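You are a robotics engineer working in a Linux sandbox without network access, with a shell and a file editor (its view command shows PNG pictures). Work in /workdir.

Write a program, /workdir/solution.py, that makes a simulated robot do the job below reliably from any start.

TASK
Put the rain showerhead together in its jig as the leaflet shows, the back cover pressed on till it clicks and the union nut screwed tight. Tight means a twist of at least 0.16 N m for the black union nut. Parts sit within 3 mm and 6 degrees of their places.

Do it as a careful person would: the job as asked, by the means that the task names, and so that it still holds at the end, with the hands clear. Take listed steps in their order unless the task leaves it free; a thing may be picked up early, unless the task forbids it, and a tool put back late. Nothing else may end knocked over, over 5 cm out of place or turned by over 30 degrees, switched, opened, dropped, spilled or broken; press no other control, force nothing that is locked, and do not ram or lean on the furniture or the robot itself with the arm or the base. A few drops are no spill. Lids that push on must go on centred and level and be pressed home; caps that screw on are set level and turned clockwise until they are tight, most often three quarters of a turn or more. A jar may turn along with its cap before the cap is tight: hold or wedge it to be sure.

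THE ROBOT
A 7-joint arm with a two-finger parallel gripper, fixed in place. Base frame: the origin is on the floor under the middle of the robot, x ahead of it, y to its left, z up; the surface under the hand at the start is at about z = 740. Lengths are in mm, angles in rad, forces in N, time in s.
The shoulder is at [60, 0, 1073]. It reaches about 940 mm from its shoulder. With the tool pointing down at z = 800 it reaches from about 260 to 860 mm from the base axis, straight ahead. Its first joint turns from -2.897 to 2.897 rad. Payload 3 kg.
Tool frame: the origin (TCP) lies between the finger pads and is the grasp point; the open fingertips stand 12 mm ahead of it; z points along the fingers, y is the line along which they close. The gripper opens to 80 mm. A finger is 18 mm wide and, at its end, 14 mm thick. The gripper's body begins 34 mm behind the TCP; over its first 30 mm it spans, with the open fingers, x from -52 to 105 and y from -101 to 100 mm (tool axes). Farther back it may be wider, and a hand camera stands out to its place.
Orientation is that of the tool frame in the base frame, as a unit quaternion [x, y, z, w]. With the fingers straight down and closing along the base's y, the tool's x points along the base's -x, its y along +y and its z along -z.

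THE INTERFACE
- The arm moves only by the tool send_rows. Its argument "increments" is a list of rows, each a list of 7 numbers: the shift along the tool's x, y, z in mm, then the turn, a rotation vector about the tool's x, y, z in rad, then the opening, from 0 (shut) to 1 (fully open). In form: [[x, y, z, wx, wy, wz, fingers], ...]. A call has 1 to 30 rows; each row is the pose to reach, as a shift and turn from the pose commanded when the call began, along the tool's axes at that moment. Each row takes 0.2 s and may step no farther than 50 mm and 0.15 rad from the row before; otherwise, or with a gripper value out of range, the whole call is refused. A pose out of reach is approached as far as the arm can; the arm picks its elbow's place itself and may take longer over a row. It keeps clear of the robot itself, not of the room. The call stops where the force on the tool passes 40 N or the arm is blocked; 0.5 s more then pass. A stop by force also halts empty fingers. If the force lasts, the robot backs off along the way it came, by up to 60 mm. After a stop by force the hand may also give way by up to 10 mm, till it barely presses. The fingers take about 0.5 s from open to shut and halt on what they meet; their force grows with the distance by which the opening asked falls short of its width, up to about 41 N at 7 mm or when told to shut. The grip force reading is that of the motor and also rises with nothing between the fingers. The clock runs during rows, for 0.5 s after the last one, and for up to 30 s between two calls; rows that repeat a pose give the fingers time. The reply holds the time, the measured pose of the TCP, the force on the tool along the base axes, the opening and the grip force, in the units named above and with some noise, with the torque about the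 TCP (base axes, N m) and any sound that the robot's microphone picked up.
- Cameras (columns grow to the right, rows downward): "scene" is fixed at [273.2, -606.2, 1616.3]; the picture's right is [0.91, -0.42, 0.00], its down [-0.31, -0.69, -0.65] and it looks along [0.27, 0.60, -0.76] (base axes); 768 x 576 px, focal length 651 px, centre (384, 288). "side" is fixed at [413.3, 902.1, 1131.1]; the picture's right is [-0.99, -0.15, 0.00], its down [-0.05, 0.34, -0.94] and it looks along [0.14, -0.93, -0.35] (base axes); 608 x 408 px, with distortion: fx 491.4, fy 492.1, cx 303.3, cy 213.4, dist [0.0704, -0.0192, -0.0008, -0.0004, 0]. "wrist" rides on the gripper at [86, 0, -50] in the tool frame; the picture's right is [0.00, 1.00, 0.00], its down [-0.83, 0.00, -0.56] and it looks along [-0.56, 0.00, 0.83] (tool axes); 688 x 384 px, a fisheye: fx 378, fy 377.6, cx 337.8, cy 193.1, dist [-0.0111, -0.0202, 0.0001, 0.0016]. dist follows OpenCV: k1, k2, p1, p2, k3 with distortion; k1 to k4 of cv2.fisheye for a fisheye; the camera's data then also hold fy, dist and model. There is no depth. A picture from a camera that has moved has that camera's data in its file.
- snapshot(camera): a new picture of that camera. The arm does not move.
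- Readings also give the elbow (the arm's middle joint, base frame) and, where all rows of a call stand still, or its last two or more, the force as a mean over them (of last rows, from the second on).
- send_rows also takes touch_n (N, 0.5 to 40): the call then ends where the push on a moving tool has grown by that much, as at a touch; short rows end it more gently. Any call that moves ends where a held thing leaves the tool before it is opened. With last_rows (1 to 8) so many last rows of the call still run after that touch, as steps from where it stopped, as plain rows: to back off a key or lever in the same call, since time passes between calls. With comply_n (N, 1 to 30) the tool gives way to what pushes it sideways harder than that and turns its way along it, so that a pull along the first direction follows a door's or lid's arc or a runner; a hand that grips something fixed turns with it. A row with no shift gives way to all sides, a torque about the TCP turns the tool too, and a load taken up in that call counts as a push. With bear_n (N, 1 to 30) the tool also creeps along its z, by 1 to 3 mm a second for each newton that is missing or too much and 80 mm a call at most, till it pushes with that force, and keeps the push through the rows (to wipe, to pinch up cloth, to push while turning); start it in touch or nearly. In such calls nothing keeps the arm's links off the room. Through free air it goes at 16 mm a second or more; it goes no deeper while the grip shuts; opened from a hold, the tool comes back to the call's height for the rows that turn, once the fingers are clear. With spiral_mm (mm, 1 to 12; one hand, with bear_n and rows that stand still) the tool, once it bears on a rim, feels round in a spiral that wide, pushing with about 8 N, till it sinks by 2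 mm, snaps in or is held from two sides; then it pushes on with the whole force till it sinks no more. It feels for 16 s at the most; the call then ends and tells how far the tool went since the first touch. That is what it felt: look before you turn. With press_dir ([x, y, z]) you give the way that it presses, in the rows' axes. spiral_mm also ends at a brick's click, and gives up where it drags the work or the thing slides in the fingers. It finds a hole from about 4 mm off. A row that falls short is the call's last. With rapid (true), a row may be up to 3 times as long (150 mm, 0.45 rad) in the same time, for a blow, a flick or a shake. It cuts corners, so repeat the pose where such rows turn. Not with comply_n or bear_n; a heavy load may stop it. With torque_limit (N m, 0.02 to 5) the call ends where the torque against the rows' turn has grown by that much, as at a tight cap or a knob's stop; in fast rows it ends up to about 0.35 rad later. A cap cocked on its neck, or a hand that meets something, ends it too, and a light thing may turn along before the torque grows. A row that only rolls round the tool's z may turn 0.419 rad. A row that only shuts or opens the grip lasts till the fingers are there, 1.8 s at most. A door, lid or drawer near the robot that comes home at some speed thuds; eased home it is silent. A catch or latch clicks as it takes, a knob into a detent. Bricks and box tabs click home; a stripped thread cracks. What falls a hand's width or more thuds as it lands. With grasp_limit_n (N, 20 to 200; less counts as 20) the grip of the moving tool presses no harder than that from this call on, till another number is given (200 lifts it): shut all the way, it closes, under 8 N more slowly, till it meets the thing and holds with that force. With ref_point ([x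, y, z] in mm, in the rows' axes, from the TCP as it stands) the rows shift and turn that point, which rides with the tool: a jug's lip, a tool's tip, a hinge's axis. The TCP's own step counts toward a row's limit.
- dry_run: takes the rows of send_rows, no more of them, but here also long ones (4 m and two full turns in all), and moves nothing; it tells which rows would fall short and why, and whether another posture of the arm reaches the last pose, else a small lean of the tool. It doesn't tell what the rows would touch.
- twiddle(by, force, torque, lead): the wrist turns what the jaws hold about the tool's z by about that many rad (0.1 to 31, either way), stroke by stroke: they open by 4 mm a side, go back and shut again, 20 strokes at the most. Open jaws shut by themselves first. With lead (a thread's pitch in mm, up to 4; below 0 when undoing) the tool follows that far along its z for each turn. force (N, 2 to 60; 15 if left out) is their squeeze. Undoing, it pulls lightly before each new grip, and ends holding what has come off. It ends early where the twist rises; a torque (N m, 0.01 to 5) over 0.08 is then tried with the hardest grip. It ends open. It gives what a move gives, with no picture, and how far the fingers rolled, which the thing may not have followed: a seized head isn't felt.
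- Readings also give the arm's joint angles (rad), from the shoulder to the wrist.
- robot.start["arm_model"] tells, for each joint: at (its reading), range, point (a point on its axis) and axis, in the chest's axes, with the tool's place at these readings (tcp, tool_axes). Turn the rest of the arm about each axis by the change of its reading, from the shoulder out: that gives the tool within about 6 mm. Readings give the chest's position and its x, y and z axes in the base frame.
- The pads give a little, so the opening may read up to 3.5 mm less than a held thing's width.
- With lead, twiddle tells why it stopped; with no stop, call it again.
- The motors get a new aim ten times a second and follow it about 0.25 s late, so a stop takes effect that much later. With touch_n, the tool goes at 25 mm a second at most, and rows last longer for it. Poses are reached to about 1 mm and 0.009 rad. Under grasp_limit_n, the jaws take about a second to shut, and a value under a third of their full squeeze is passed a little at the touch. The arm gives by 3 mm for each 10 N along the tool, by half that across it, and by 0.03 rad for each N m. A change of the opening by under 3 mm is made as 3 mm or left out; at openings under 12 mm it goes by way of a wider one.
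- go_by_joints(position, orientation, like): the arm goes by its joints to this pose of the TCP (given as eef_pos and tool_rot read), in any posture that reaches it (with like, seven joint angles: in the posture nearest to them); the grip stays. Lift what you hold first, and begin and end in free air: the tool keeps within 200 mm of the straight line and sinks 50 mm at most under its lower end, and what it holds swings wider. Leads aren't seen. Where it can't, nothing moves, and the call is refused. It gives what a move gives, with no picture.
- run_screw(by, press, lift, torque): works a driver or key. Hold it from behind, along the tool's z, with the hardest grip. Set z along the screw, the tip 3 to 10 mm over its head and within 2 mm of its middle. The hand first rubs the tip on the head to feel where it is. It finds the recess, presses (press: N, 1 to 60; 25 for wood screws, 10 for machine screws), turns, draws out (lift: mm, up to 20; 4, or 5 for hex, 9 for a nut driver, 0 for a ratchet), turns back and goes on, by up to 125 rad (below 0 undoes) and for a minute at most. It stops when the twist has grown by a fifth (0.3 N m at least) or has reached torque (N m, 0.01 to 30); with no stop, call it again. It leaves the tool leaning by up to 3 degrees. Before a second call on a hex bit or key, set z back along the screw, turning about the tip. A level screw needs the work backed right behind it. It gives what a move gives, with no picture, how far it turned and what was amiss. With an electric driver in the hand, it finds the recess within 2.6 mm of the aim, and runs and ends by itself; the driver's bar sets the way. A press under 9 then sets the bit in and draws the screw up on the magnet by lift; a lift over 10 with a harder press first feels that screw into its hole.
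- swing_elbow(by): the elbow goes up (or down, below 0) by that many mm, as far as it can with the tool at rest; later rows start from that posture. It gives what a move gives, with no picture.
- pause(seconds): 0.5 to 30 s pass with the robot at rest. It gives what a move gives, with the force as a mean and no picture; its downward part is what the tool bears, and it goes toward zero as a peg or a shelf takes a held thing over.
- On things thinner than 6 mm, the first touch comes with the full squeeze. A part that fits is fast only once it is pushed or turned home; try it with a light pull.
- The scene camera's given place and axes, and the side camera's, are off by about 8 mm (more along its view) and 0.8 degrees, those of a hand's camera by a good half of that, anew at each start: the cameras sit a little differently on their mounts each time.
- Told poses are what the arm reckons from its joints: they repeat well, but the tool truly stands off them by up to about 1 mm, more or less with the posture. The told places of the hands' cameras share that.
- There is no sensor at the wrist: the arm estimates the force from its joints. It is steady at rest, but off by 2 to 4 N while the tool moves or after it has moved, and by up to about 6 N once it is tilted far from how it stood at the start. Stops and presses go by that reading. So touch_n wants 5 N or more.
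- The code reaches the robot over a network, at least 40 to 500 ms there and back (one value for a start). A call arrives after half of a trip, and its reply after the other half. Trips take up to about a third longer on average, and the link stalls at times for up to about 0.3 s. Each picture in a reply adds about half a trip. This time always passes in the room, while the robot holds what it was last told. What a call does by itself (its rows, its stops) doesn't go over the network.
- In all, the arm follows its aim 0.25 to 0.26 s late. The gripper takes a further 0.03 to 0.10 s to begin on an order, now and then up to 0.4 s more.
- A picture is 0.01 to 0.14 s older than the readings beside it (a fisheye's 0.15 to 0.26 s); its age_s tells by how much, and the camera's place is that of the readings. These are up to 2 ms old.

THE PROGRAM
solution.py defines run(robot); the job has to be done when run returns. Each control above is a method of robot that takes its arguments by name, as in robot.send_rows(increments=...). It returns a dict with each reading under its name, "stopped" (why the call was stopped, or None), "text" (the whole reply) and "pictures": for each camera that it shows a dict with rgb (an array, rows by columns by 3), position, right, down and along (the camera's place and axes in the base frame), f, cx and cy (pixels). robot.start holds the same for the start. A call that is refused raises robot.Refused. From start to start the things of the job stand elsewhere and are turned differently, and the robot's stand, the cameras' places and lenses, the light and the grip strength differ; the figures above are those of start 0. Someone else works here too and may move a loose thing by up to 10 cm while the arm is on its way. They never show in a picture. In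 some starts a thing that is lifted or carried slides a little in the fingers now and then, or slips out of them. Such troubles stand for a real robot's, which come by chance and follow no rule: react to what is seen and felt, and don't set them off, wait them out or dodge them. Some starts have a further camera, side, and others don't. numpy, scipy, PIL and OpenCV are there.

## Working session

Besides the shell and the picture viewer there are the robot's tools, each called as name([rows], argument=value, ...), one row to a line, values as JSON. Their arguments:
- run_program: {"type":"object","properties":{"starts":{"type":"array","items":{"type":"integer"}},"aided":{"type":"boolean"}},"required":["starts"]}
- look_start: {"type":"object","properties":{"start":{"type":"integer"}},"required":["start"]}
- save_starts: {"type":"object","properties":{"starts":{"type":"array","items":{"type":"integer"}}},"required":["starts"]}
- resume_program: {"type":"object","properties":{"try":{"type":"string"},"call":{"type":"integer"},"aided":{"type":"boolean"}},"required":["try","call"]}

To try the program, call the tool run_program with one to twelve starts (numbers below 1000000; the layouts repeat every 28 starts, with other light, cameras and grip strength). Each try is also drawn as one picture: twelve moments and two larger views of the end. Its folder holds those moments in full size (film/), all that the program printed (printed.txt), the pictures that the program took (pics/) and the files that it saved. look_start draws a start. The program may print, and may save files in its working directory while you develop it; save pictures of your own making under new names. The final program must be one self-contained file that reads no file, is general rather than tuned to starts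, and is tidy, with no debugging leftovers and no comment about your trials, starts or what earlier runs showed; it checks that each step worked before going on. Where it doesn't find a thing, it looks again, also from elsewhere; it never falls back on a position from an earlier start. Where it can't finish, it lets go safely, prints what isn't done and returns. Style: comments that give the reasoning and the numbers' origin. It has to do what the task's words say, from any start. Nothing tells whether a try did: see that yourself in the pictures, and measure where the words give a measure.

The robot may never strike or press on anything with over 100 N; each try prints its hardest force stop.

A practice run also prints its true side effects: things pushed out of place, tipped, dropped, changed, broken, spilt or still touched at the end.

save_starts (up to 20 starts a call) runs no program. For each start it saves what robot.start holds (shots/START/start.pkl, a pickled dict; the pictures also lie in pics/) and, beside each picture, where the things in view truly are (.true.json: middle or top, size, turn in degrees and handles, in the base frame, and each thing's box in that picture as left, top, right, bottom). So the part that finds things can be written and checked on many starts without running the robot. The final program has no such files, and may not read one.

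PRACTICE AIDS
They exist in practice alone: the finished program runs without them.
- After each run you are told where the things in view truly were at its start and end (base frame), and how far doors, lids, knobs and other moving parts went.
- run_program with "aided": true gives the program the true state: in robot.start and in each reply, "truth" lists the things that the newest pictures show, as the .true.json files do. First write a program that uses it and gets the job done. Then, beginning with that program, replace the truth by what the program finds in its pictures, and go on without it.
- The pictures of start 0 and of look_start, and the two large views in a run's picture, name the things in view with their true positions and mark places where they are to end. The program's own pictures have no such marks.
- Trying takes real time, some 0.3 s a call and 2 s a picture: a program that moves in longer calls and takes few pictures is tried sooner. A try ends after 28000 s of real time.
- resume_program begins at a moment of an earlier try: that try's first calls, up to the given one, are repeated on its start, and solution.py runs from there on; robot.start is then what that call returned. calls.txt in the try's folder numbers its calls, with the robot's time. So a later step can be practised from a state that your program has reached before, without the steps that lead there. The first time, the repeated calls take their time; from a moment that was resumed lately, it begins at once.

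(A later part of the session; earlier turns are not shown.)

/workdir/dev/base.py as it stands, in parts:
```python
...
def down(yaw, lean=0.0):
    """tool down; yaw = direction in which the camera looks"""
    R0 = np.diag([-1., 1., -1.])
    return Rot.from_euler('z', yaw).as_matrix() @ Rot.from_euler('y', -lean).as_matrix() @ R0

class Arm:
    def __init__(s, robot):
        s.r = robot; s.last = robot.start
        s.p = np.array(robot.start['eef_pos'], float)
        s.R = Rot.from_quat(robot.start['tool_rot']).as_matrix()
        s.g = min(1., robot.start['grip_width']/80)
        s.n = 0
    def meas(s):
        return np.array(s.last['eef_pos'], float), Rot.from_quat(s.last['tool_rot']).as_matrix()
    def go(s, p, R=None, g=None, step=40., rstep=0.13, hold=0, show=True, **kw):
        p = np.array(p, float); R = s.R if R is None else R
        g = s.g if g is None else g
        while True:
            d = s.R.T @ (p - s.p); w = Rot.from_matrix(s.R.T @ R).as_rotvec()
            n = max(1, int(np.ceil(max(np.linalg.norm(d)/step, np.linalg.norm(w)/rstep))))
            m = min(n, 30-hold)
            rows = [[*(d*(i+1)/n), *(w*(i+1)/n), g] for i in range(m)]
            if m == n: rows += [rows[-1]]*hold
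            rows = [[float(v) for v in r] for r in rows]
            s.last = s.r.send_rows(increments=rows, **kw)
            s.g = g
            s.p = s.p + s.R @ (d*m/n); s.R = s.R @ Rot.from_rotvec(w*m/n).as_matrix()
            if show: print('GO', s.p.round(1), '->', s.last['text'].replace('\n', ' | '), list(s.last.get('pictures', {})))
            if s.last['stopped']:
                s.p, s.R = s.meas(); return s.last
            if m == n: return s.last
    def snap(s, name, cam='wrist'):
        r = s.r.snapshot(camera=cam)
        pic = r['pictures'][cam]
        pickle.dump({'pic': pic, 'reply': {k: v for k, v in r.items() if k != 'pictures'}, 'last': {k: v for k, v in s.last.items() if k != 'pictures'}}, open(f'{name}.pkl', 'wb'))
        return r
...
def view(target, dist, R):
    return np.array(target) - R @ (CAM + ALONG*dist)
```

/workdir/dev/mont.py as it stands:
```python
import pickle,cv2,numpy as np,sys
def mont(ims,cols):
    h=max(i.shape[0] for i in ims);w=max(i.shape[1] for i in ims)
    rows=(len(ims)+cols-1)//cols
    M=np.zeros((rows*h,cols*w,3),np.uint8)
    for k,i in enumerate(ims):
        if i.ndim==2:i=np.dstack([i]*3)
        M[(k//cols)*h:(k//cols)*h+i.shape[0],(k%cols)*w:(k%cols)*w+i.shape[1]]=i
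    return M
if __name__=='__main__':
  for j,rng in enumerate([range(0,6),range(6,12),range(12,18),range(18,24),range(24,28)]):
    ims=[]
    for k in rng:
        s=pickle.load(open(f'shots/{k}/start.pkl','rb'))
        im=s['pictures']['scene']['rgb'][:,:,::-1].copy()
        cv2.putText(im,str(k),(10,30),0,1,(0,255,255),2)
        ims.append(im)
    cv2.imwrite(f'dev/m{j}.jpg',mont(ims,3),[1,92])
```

View /workdir/dev/a.png

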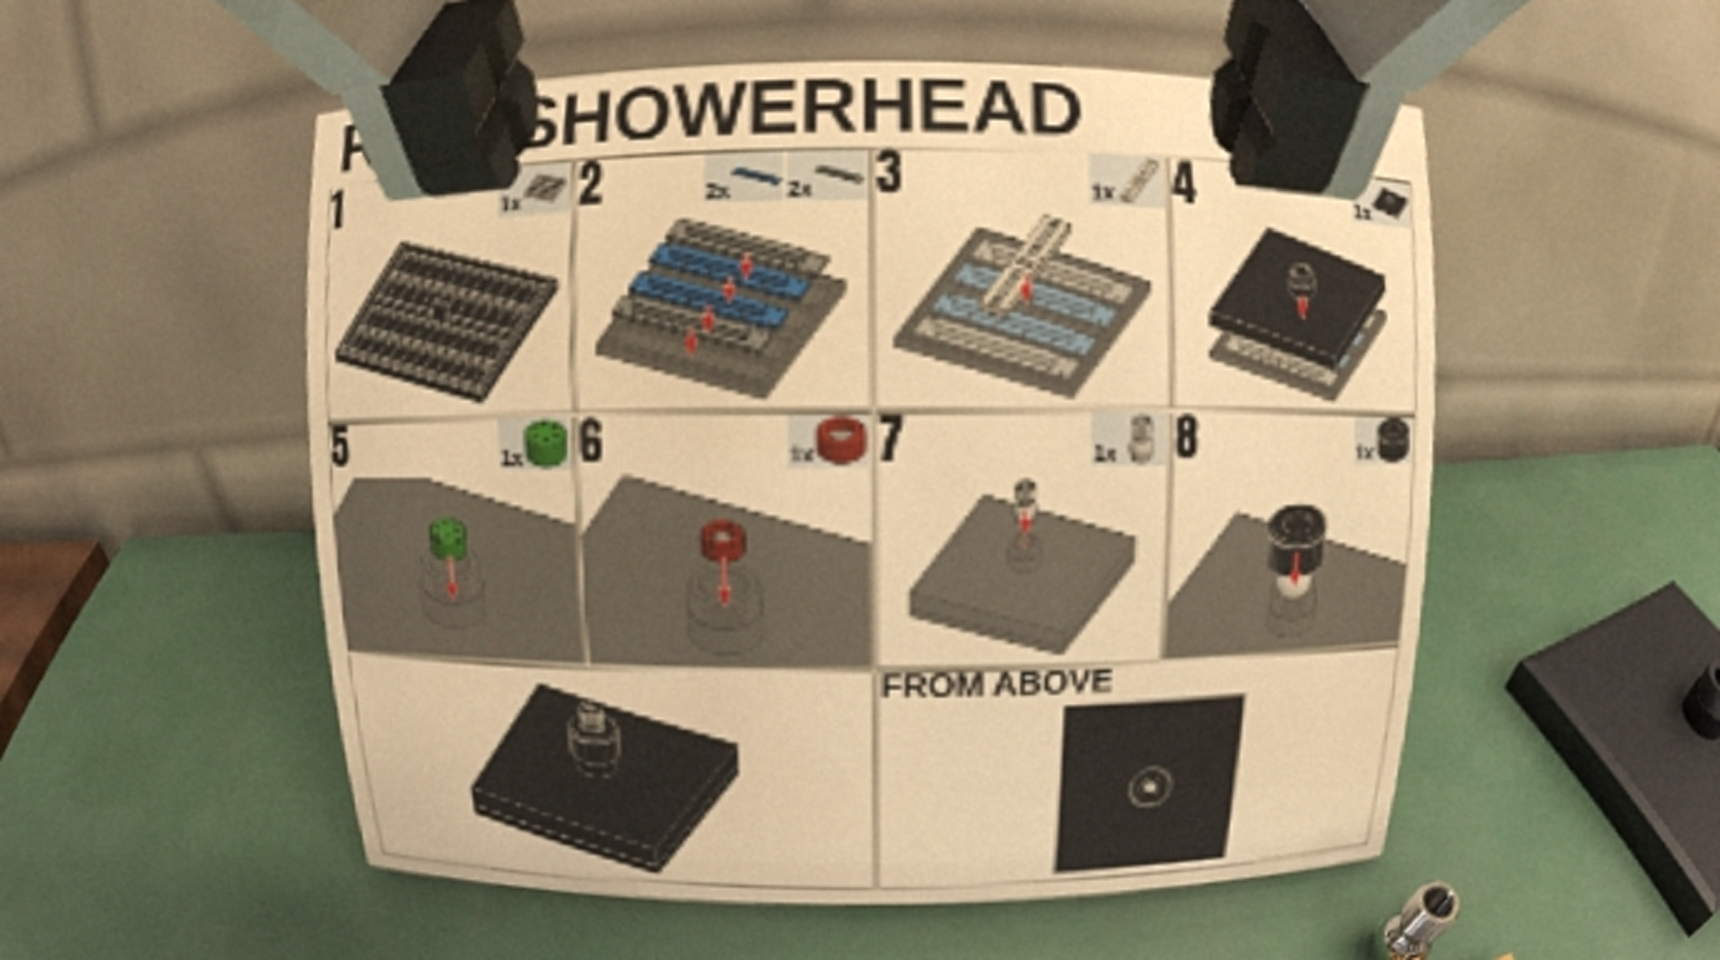

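View /workdir/dev/b.png

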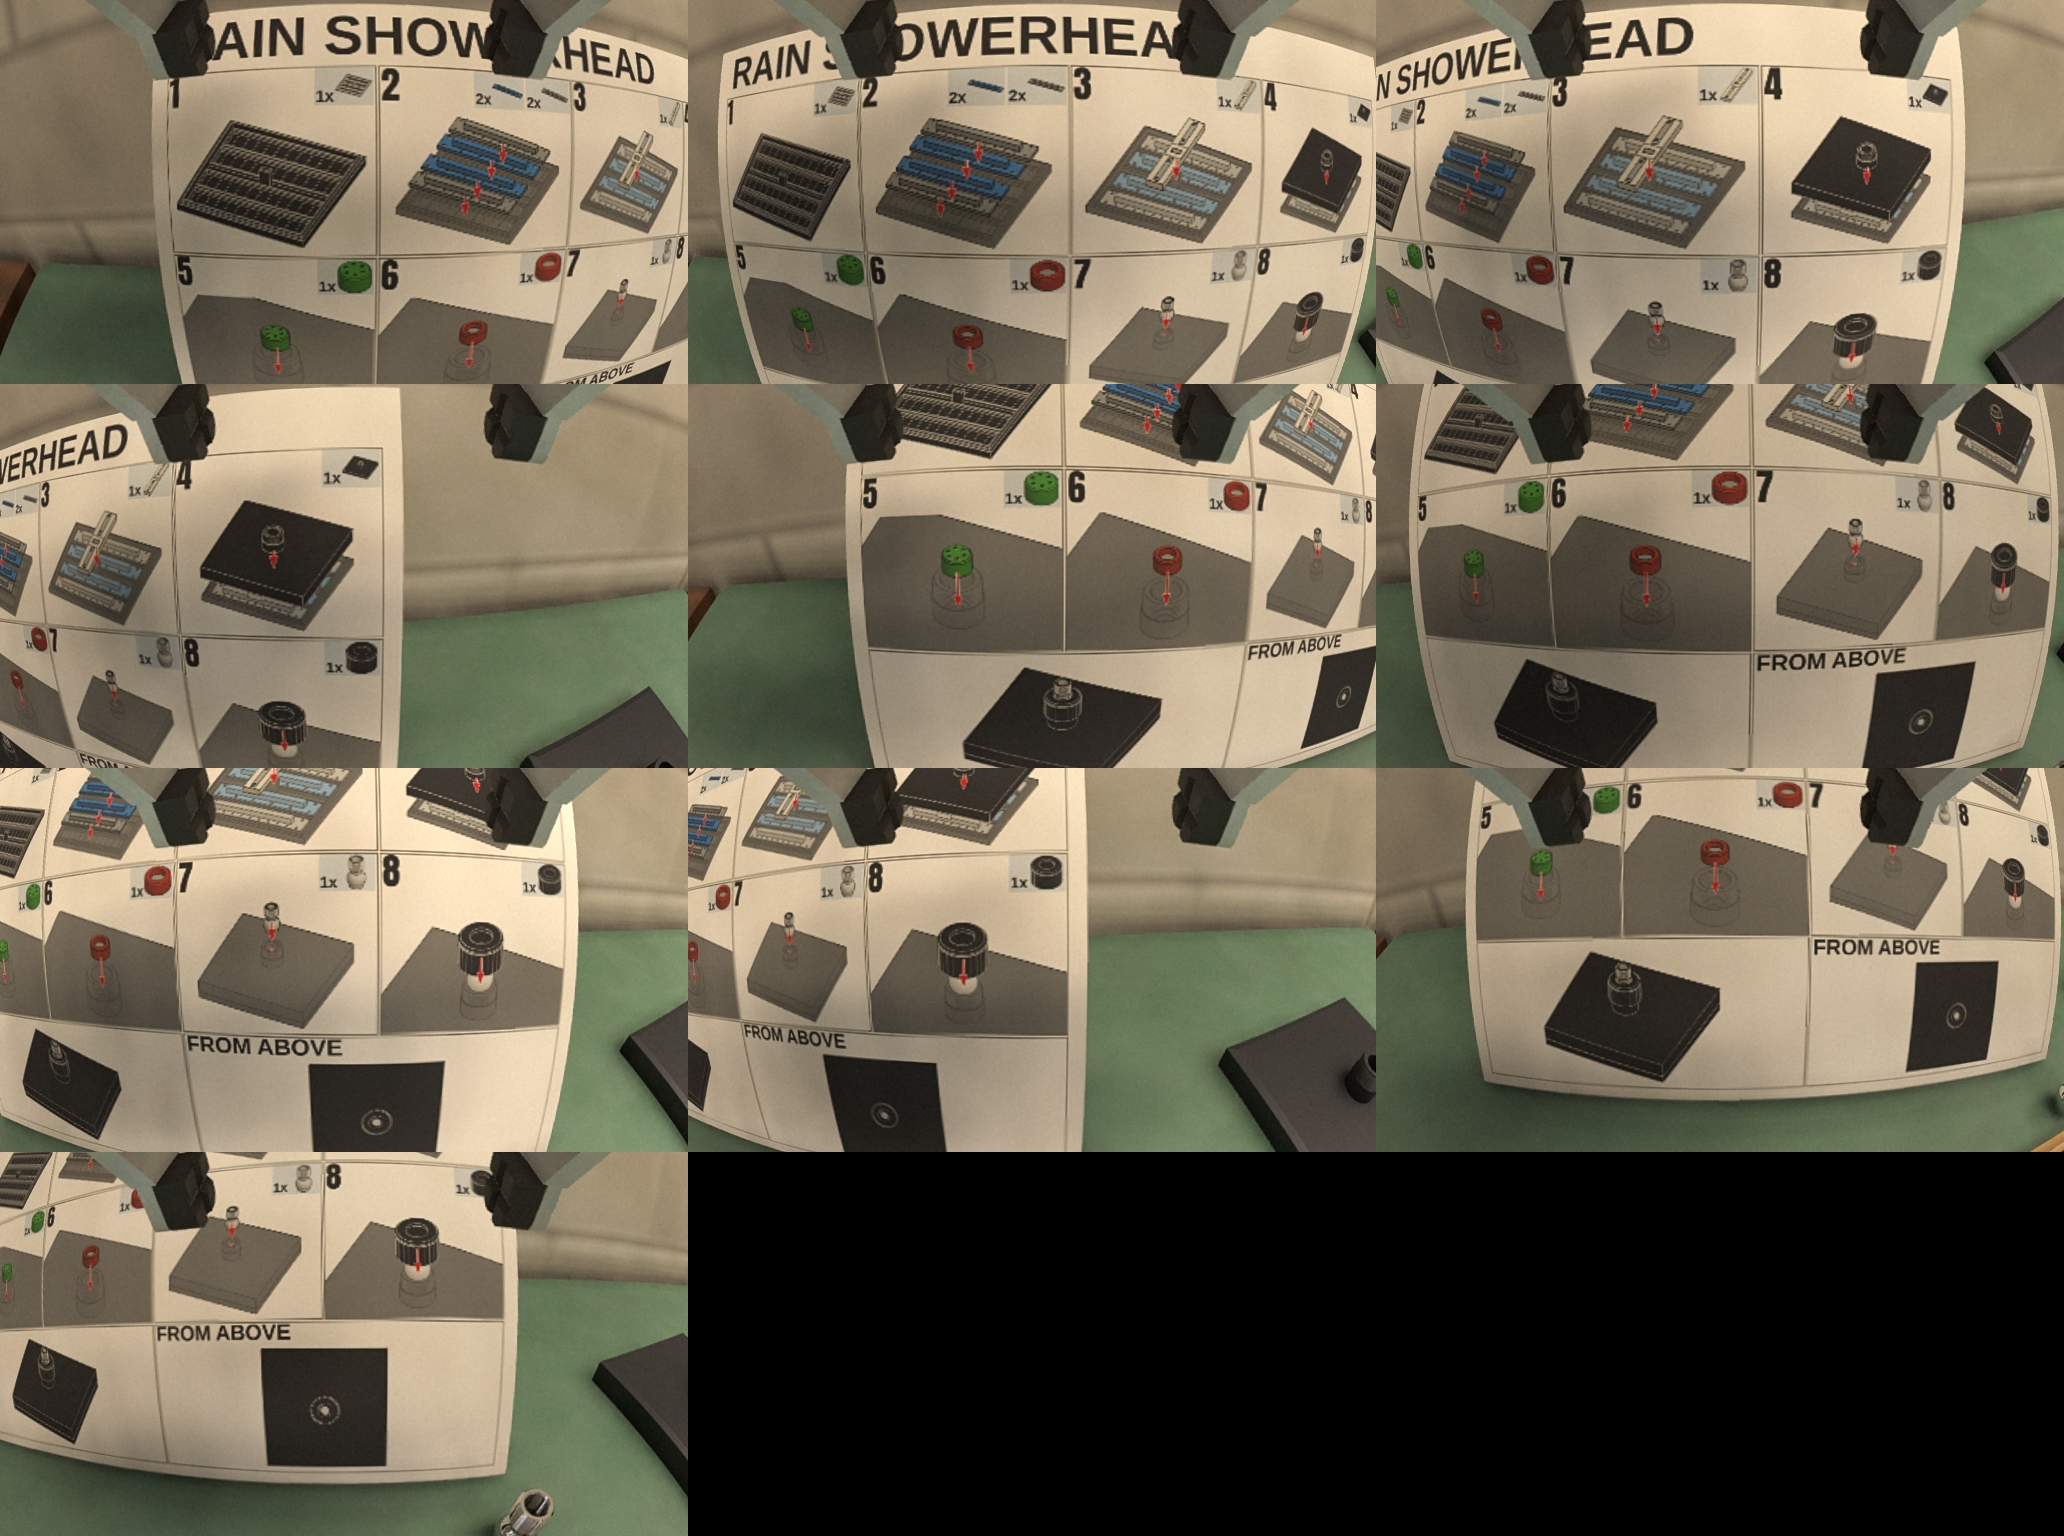

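```bash
cd /workdir; python3 - <<'E'
import pickle,cv2,sys
sys.path.insert(0,'dev')
from mont import mont
def L(n): return pickle.load(open(f'runs/003_start24/{n}.pkl','rb'))['pic']['rgb'][::-1,::-1,::-1]
cv2.imwrite('dev/b.png',mont([L(n) for n in 'plate plate2 blue grey white green red nut ball cover'.split()],3))
im=(255*(L('plate2')/255.)**.6).astype('uint8')
cv2.imwrite('dev/a.png',cv2.resize(im,None,fx=2.8,fy=2.8,interpolation=cv2.INTER_CUBIC))
E
```

```text
(no output)
```

View /workdir/dev/b.png

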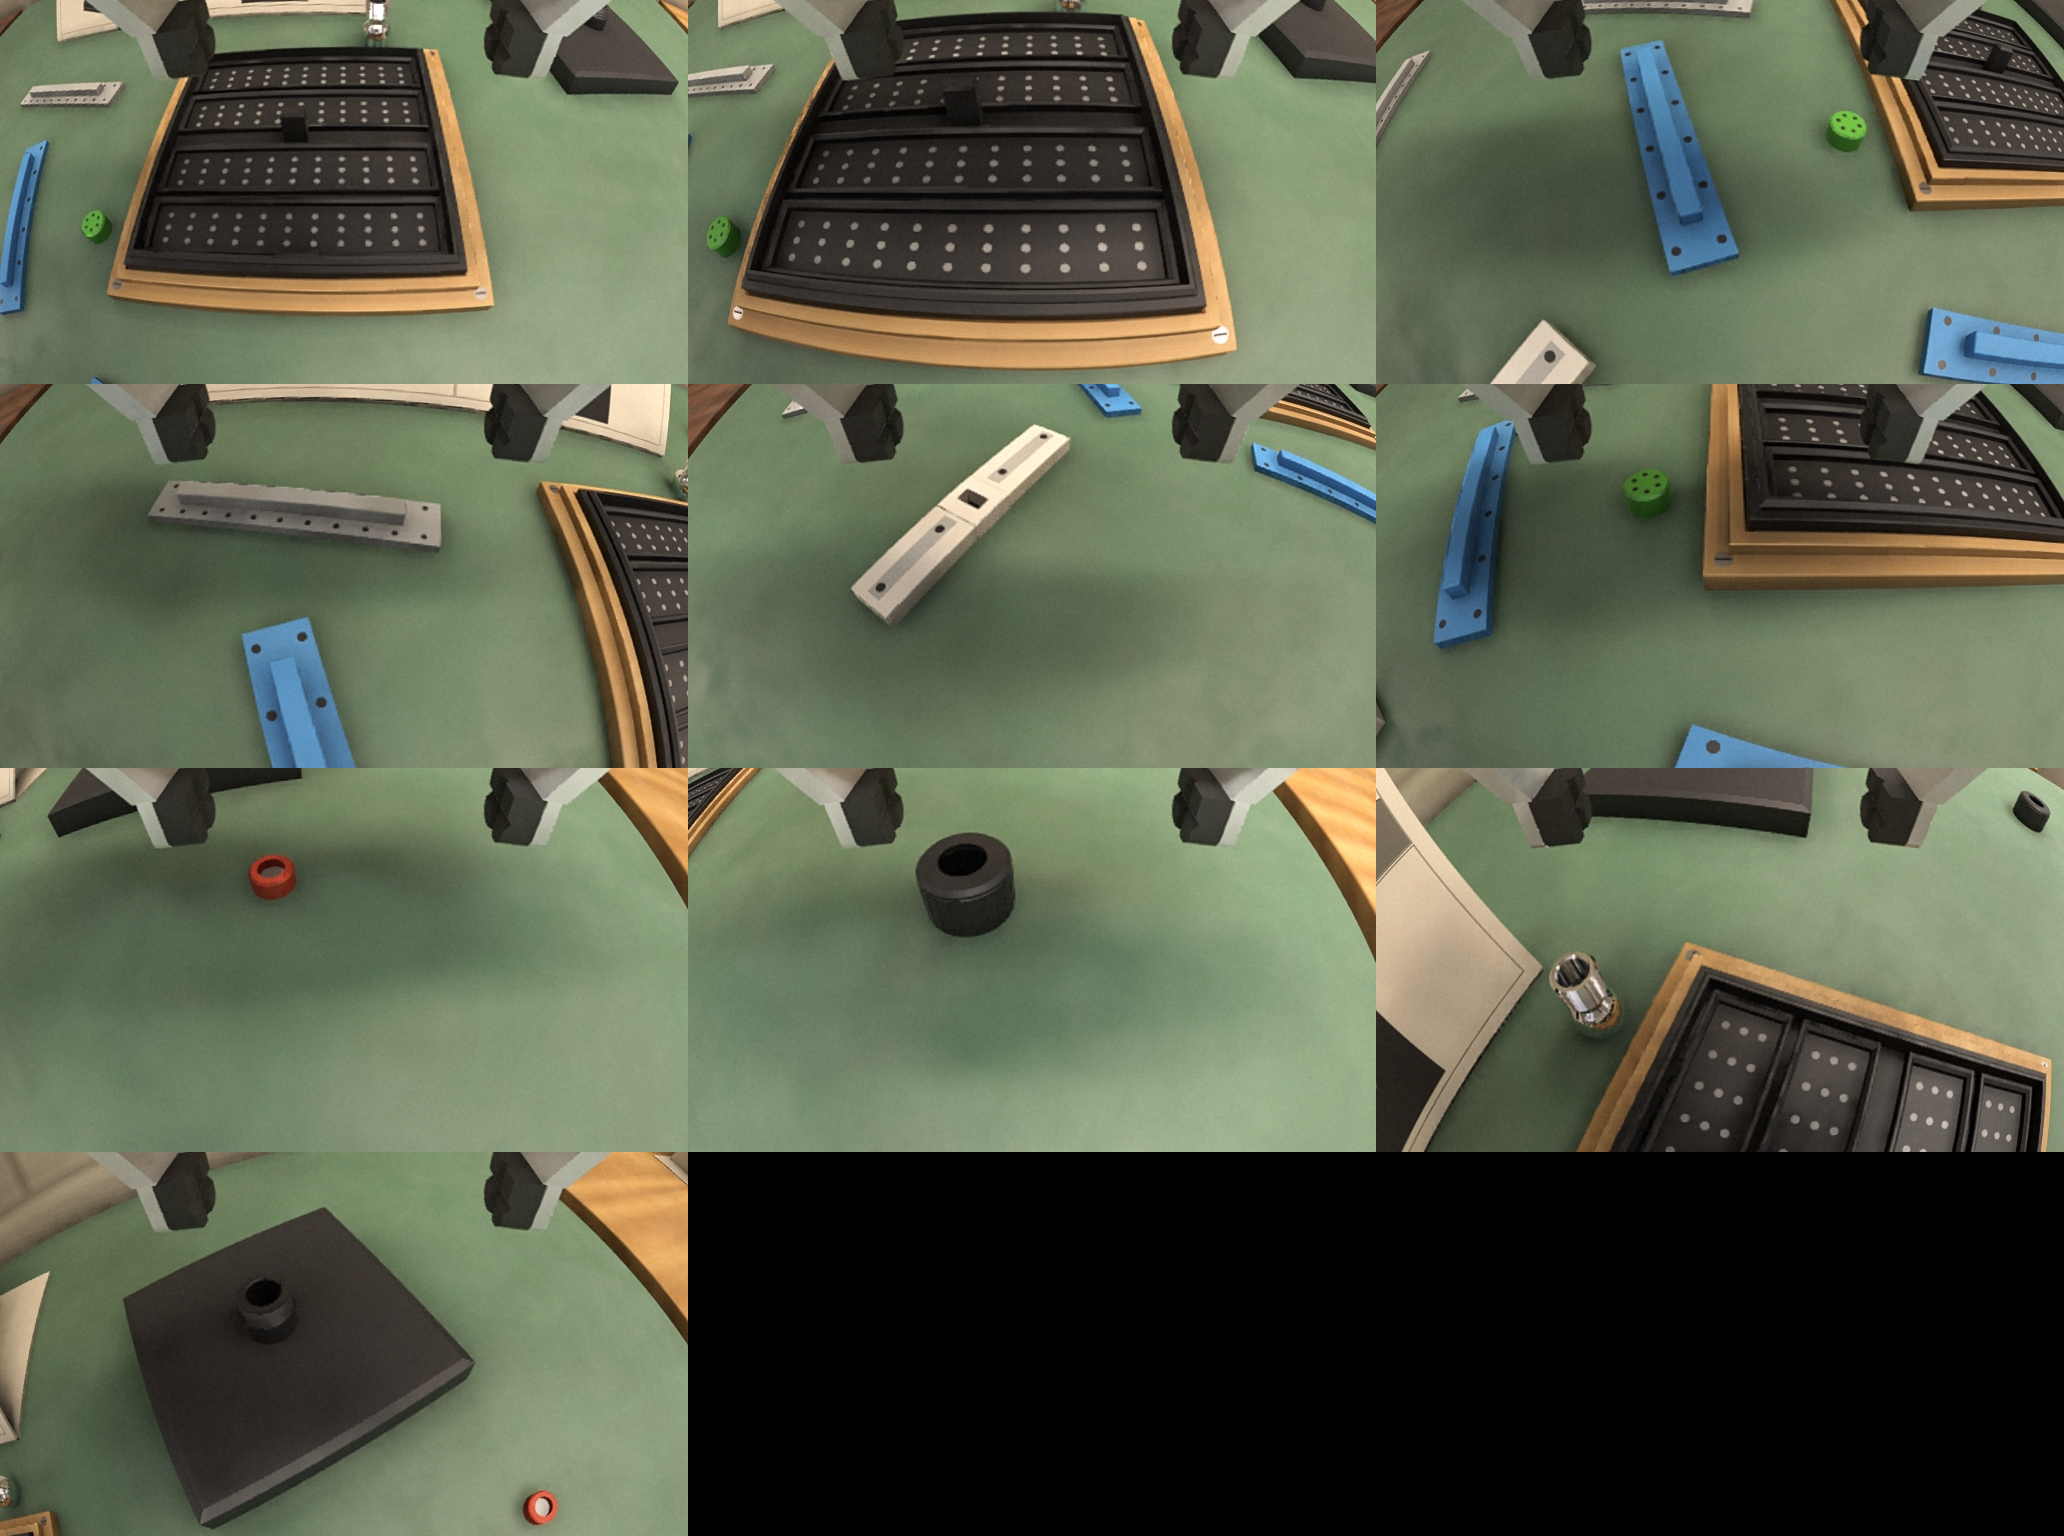

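View /workdir/dev/a.png

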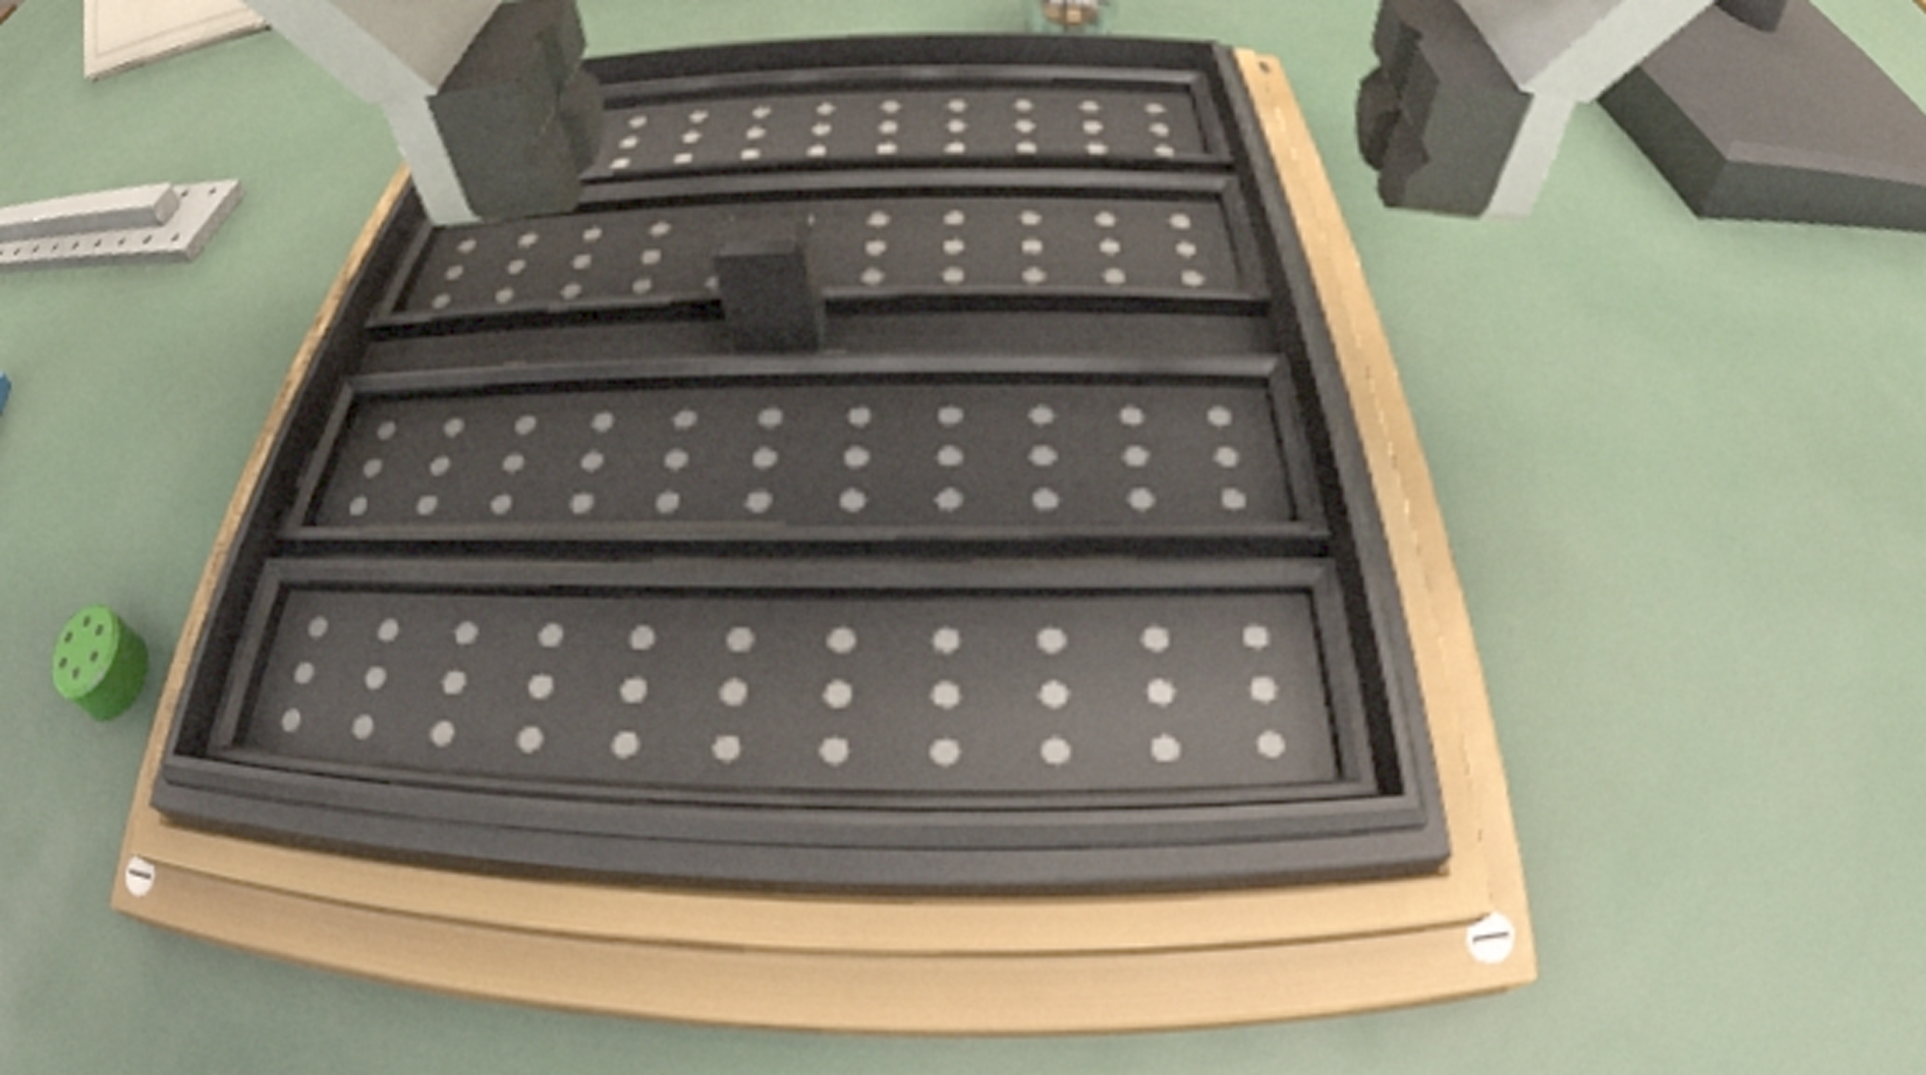

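```bash
cd /workdir; python3 - <<'E'
s=open('dev/base.py').read()
s=s.replace("if s.last['stopped']:","if s.last['stopped'] or 'out of reach' in s.last['text']:")
s=s.replace("""print('GO', s.p.round(1), '->', s.last['text'].replace('\\n', ' | '), list(s.last.get('pictures', {})))""","print('GO', s.p.round(1), '->', brief(s.last))")
s=s.replace("class Arm:","""def brief(r):
    skip = ('text', 'truth', 'pictures', 'elbow', 'chest position', 'chest axes', 'joint angles', "joints allow a turn about the tool's z of")
    return ' '.join(f'{k}={v}' for k, v in r.items() if k not in skip and v is not None)

class Arm:""")
open('dev/base.py','w').write(s)
E
cat dev/base.py > solution.py; cat >> solution.py <<'E'
def run(robot):
    a = Arm(robot)
    D = np.radians
    c = [643, -94, 755]
    k = 0
    for yaw, lean, dist in [(0,0,220),(0,-30,260),(0,15,220),(-50,0,220),(-100,0,220),(-50,-25,240),(0,0,160),(45,0,220),(90,0,220),(90,-25,240),(135,0,230),(180,0,250),(90,0,220),(0,0,300),(0,0,220)]:
        R = down(D(yaw), D(lean))
        a.go(view(c, dist, R), R, hold=2); a.snap(f'cal_{k:02d}'); k += 1
    # small steps
    p0 = a.p.copy()
    for d in [.3,.6,.9,1.2,.9,.6,.3,0,-.5,-1]:
        a.go(p0+[d,d,0], hold=1)
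    for name, t, dist, views in [('blue', [586, 131, 747], 150, [(17,0),(17,-30),(107,0),(107,25)]), ('grey', [727, 156, 747], 150, [(81,0),(0,-30)]), ('white', [417, 200, 745], 150, [(55,0),(55,-30),(-35,0)]), ('green', [582, 37, 746], 115, [(0,0),(0,-25)]),
                          ('red', [648, -490, 745], 115, [(-30,0),(-30,-25)]), ('nut', [487, -494, 754], 135, [(-45,0),(-45,-30),(-45,20)]), ('ball', [770, -150, 762], 160, [(0,0),(0,-15),(-40,10)]), ('cover', [818, -389, 780], 170, [(-25,0),(-25,20),(10,10)])]:
        for j,(yaw,lean) in enumerate(views):
            R = down(D(yaw), D(lean)); p = view(t, dist+(20 if lean>0 else 0), R)
            if j == 0:
                a.go([a.p[0], a.p[1], 900]); a.go([p[0], p[1], 900], R)
            a.go(p, R, hold=2); a.snap(f'{name}{j}')
    a.go([600, -200, 950], down(0))
    for g in [0, .25, .5, 1]:
        a.go(a.p, g=g, hold=3); a.snap(f'fing{int(g*80)}')
    a.go([600, -300, 900], down(D(90))); a.snap('hand_side', 'side'); a.snap('hand_scene', 'scene')
    a.go([600, 500, 1000], down(D(90)), hold=2); a.snap('hand_side1', 'side')
    a.go([600, 500, 1000], down(D(0)), hold=2); a.snap('hand_side2', 'side')
    print({k:v for k,v in robot.start['pictures']['side'].items() if k!='rgb'})
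E
```

```text
(no output)
```

run_program(starts=[24], aided=true)

```text
start 24: the program ran to its end; ended at 153 s after 116 calls; force stops 0; side effects: none; picture: runs/004_start24/film.png
truly, at the start (base frame, mm): grey nozzle strip middle [628.0, 389.0, 747.0], turned 3.0 degrees; blue nozzle strip middle [586.0, 131.0, 747.0], turned 17.0 degrees; blue nozzle strip middle [449.0, -55.0, 747.0], turned 71.0 degrees; grey nozzle strip middle [727.0, 156.0, 747.0], turned -99.0 degrees; white water spreader middle [417.0, 200.0, 745.0], turned -125.0 degrees; green flow limiter middle [582.0, 37.0, 746.0], turned -108.0 degrees; red strainer washer middle [648.0, -490.0, 745.0], turned 161.0 degrees; chrome ball joint middle [770.0, -150.0, 762.0], turned -134.0 degrees; shower back cover middle [818.0, -389.0, 766.0], turned 10.0 degrees; black union nut middle [487.0, -494.0, 754.0], turned -13.0 degrees; shower face plate middle [643.0, -94.0, 764.0], turned -90.0 degrees; showerhead leaflet middle [928.0, 41.0, 873.0], turned -95.0 degrees
truly, at the end (base frame, mm): grey nozzle strip middle [628.0, 389.0, 747.0], turned 3.0 degrees; blue nozzle strip middle [586.0, 131.0, 747.0], turned 17.0 degrees; blue nozzle strip middle [449.0, -55.0, 747.0], turned 71.0 degrees; grey nozzle strip middle [727.0, 156.0, 747.0], turned -99.0 degrees; white water spreader middle [417.0, 200.0, 745.0], turned -125.0 degrees; green flow limiter middle [582.0, 37.0, 746.0], turned -108.0 degrees; red strainer washer middle [648.0, -490.0, 745.0], turned 161.0 degrees; chrome ball joint middle [770.0, -150.0, 762.0], turned -134.0 degrees; shower back cover middle [818.0, -389.0, 766.0], turned 10.0 degrees; black union nut middle [487.0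, -494.0, 754.0], turned -13.0 degrees
.017 rad)
GO [ 767.2 -365.3  874.2] -> time=127.5 eef_pos=[767.4, -365.4, 874.3] tool_rot=[0.212, 0.962, -0.036, 0.17] ft_force=[-2.3, -0.6, 1.1] mean force=[-1.72, -0.27, 0.55] moment=[0.15, -0.29, 0.08] grip_width=80.1 grip_force=0.1
GO [ 779.8 -395.7  882.5] -> time=129.8 eef_pos=[779.9, -395.7, 882.0] tool_rot=[-0.087, 0.992, 0.008, 0.087] ft_force=[-1.4, -0.8, -0.4] mean force=[-0.85, -0.24, -0.44] moment=[-0.08, -0.14, 0.12] grip_width=80.1 grip_force=0.0
GO [ 600. -200.  950.] -> time=132.3 eef_pos=[599.6, -200.7, 949.9] tool_rot=[-0.002, 1.0, 0.001, 0.003] ft_force=[-0.8, 0.8, 0.8] moment=[-0.07, -0.17, 0.07] grip_width=80.1 grip_force=0.0
GO [ 600. -200.  950.] -> time=134.2 eef_pos=[599.6, -200.8, 950.0] tool_rot=[-0.002, 1.0, 0.002, 0.003] ft_force=[-0.8, 0.9, 1.1] mean force=[-0.88, 0.82, 1.02] moment=[-0.1, -0.19, 0.07] grip_width=0.0 grip_force=30.2
GO [ 600. -200.  950.] -> time=136.1 eef_pos=[599.6, -200.8, 950.0] tool_rot=[-0.002, 1.0, 0.002, 0.003] ft_force=[-0.9, 0.8, 1.0] mean force=[-0.86, 0.84, 1.03] moment=[-0.08, -0.2, 0.06] grip_width=20.0 grip_force=0.0
GO [ 600. -200.  950.] -> time=138.0 eef_pos=[599.6, -200.7, 950.0] tool_rot=[-0.002, 1.0, 0.002, 0.003] ft_force=[-0.7, 0.8, 1.1] mean force=[-0.85, 0.82, 1.04] moment=[-0.1, -0.17, 0.07] grip_width=40.0 grip_force=0.1
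GO [ 600. -200.  950.] -> time=139.9 eef_pos=[599.6, -200.7, 950.0] tool_rot=[-0.002, 1.0, 0.002, 0.003] ft_force=[-0.9, 0.8, 1.0] mean force=[-0.84, 0.82, 1.04] moment=[-0.08, -0.19, 0.06] grip_width=80.1 grip_force=0.0
GO [ 600. -300.  900.] -> time=143.4 eef_pos=[600.3, -301.0, 899.3] tool_rot=[0.709, -0.706, -0.002, -0.001] ft_force=[-0.4, 1.7, -2.3] moment=[-0.31, -0.02, 0.01] grip_width=80.1 grip_force=0.2
GO [ 600.  500. 1000.] -> time=149.2 eef_pos=[598.2, 499.2, 1001.0] tool_rot=[-0.707, 0.707, 0.002, 0.001] ft_force=[1.0, 0.6, -0.8] mean force=[0.79, 0.49, 0.32] moment=[-0.24, 0.11, -0.15] grip_width=80.1 grip_force=0.0
GO [ 600.  500. 1000.] -> time=153.1 eef_pos=[598.4, 499.4, 1000.8] tool_rot=[-0.002, 1.0, 0.002, 0.003] ft_force=[1.2, 1.0, 1.3] mean force=[0.33, 0.71, 0.9] moment=[-0.12, 0.11, -0.11] grip_width=80.1 grip_force=0.0
{'position': array([  28.1,  810.6, 1145.8]), 'right': array([-0.8353, -0.5497,  0.    ]), 'down': array([-0.1784,  0.2711, -0.9459]), 'along': array([ 0.52  , -0.7901, -0.3245]), 'f': 558.3, 'cx': 303.3, 'cy': 213.4, 'fy': 559.1, 'dist': array([ 0.0704, -0.0192, -0.0008, -0.0004,  0.    ]), 'model': 'radial', 'age_s': 0.126}
```

```bash
cd /workdir; sed -e 's/ft_force=.*grip_width/ /' runs/004_start24/printed.txt | cut -c1-200 | sed -n '1,30p'; grep -o "^GO[^>]*>.*reach.*" runs/004_start24/printed.txt | sed -e 's/tool_rot.*can=/ /' | cut -c1-250; python3 - <<'E'
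import pickle,cv2,sys
sys.path.insert(0,'dev')
from mont import mont
def L(n): return pickle.load(open(f'runs/004_start24/{n}.pkl','rb'))['pic']['rgb'][:,:,::-1]
cv2.imwrite('dev/b.png',mont([L(n) for n in 'fing0 fing20 fing40 hand_side1 hand_side2 hand_side'.split()],3))
E
```

```text
GO [605.8 -94.  887.6] -> time=2.0 eef_pos=[605.7, -94.4, 887.3] tool_rot=[-0.001, 1.0, 0.0, 0.0]  =80.1 grip_force=0.1
GO [674.3 -94.  928.4] -> time=4.3 eef_pos=[674.5, -94.1, 928.4] tool_rot=[0.0, 0.965, 0.0, -0.26]  =80.1 grip_force=0.1
GO [572.7 -94.  873.5] -> time=7.0 eef_pos=[572.7, -94.4, 873.6] tool_rot=[-0.001, 0.992, 0.001, 0.13]  =80.1 grip_force=0.0
GO [619.1 -65.5 887.6] -> time=9.7 eef_pos=[619.5, -65.8, 887.5] tool_rot=[0.423, 0.906, 0.001, 0.0]  =80.1 grip_force=0.2
GO [649.5 -57.4 887.6] -> time=12.4 eef_pos=[650.0, -57.4, 887.6] tool_rot=[0.767, 0.641, -0.001, 0.0]  =80.1 grip_force=0.1
GO [ 655.3 -108.7  910.7] -> time=15.3 eef_pos=[655.9, -109.1, 911.2] tool_rot=[0.413, 0.885, 0.093, -0.195]  =80.1 grip_force=0.2
GO [639.4 -94.  837.8] -> time=18.3 eef_pos=[639.5, -94.1, 837.8] tool_rot=[0.003, 1.0, -0.001, 0.0]  =80.1 grip_force=0.1
GO [ 616.7 -120.3  887.6] -> time=21.0 eef_pos=[616.6, -120.3, 887.9] tool_rot=[-0.384, 0.924, 0.0, -0.001]  =80.1 grip_force=0.1
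GO [ 643.  -131.2  887.6] -> time=23.6 eef_pos=[642.6, -131.3, 887.6] tool_rot=[0.707, -0.707, -0.001, 0.001]  =80.1 grip_force=0.1
GO [643.  -74.8 910.7] -> time=25.8 eef_pos=[643.3, -75.2, 911.3] tool_rot=[-0.69, 0.691, -0.151, -0.151]  =80.1 grip_force=0.0
GO [ 673.3 -124.3  895.9] -> time=28.5 eef_pos=[673.3, -124.5, 896.4] tool_rot=[0.924, -0.383, 0.001, 0.0]  =80.1 grip_force=0.2
GO [697.  -94.  912.5] -> time=31.2 eef_pos=[696.6, -94.7, 912.3] tool_rot=[1.0, -0.002, 0.001, 0.002]  =80.1 grip_force=0.0
GO [ 643.  -131.2  887.6] -> time=35.1 eef_pos=[643.1, -131.8, 888.0] tool_rot=[-0.707, 0.707, -0.001, 0.001]  =80.1 grip_force=0.1
GO [561. -94. 954.] -> time=39.0 eef_pos=[561.3, -94.2, 954.2] tool_rot=[-0.001, 1.0, 0.001, 0.002]  =80.1 grip_force=0.1
GO [605.8 -94.  887.6] -> time=40.9 eef_pos=[605.9, -94.4, 887.6] tool_rot=[-0.002, 1.0, 0.001, 0.002]  =80.1 grip_force=0.1
GO [606.1 -93.7 887.6] -> time=42.2 eef_pos=[605.9, -94.4, 887.7] tool_rot=[-0.002, 1.0, 0.001, 0.002]  =80.1 grip_force=0.0
GO [606.4 -93.4 887.6] -> time=43.2 eef_pos=[606.6, -93.4, 887.7] tool_rot=[-0.002, 1.0, 0.001, 0.002]  =80.1 grip_force=0.1
GO [606.7 -93.1 887.6] -> time=44.3 eef_pos=[606.5, -93.5, 887.7] tool_rot=[-0.002, 1.0, 0.001, 0.002]  =80.1 grip_force=0.1
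GO [607.  -92.8 887.6] -> time=45.4 eef_pos=[607.0, -92.7, 887.7] tool_rot=[-0.002, 1.0, 0.001, 0.002]  =80.1 grip_force=0.1
GO [606.7 -93.1 887.6] -> time=46.4 eef_pos=[606.6, -93.5, 887.4] tool_rot=[-0.001, 1.0, 0.001, 0.002]  =80.1 grip_force=0.0
GO [606.4 -93.4 887.6] -> time=47.5 eef_pos=[606.6, -93.5, 887.4] tool_rot=[-0.002, 1.0, 0.001, 0.002]  =80.1 grip_force=0.0
GO [606.1 -93.7 887.6] -> time=48.5 eef_pos=[606.6, -93.5, 887.4] tool_rot=[-0.002, 1.0, 0.001, 0.002]  =80.1 grip_force=0.1
GO [605.8 -94.  887.6] -> time=49.6 eef_pos=[605.9, -94.3, 887.7] tool_rot=[-0.002, 1.0, 0.001, 0.002]  =80.1 grip_force=0.1
GO [605.3 -94.5 887.6] -> time=50.7 eef_pos=[605.4, -95.1, 887.6] tool_rot=[-0.001, 1.0, 0.001, 0.002]  =80.1 grip_force=0.0
GO [604.8 -95.  887.6] -> time=51.7 eef_pos=[605.5, -95.0, 887.6] tool_rot=[-0.002, 1.0, 0.001, 0.002]  =80.1 grip_force=0.1
GO [604.8 -95.  900. ] -> time=52.6 eef_pos=[605.1, -95.3, 899.9] tool_rot=[-0.002, 1.0, 0.001, 0.002]  =80.1 grip_force=0.0
GO [587.9 131.6 900. ] -> time=54.5 eef_pos=[588.6, 131.2, 900.3] tool_rot=[-0.147, 0.989, -0.002, 0.0]  =80.1 grip_force=0.1
GO [587.9 131.6 821.5] -> time=55.9 eef_pos=[588.1, 130.8, 821.3] tool_rot=[-0.147, 0.989, 0.0, 0.001]  =80.1 grip_force=0.0
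GO [623.3 142.4 810.5] -> time=58.2 eef_pos=[624.2, 142.1, 810.8] tool_rot=[-0.141, 0.956, -0.039, -0.256]  =80.1 grip_force=0.1
GO [585.4 132.9 821.5] -> time=62.1 eef_pos=[585.9, 132.4, 821.5] tool_rot=[0.803, -0.596, 0.002, 0.002]  =80.1 grip_force=0.0
GO [766.  156.  810.5] -> time=71.6 eef_pos=[756.5, 155.2, 812.2]  row 10 (row 10: the arm is stretched; short by 3.0 mm and 0.07 rad)
GO [ 681.6 -509.4  777.1] -> time=99.9 eef_pos=[669.5, -501.5, 789.0]  row 2 (row 2: the arm is stretched; short by 8.0 mm and 0.157 rad)
GO [ 809.7 -385.1  900. ] -> time=124.5 eef_pos=[797.3, -341.8, 900.5]  row 6 (row 6: the arm is stretched; short by 7.0 mm and 0.017 rad)
GO [ 809.7 -385.1  871.1] -> time=125.3 eef_pos=[797.3, -342.3, 900.0]  row 1 (row 1: the arm is stretched; short by 26.0 mm and 0.017 rad)
```

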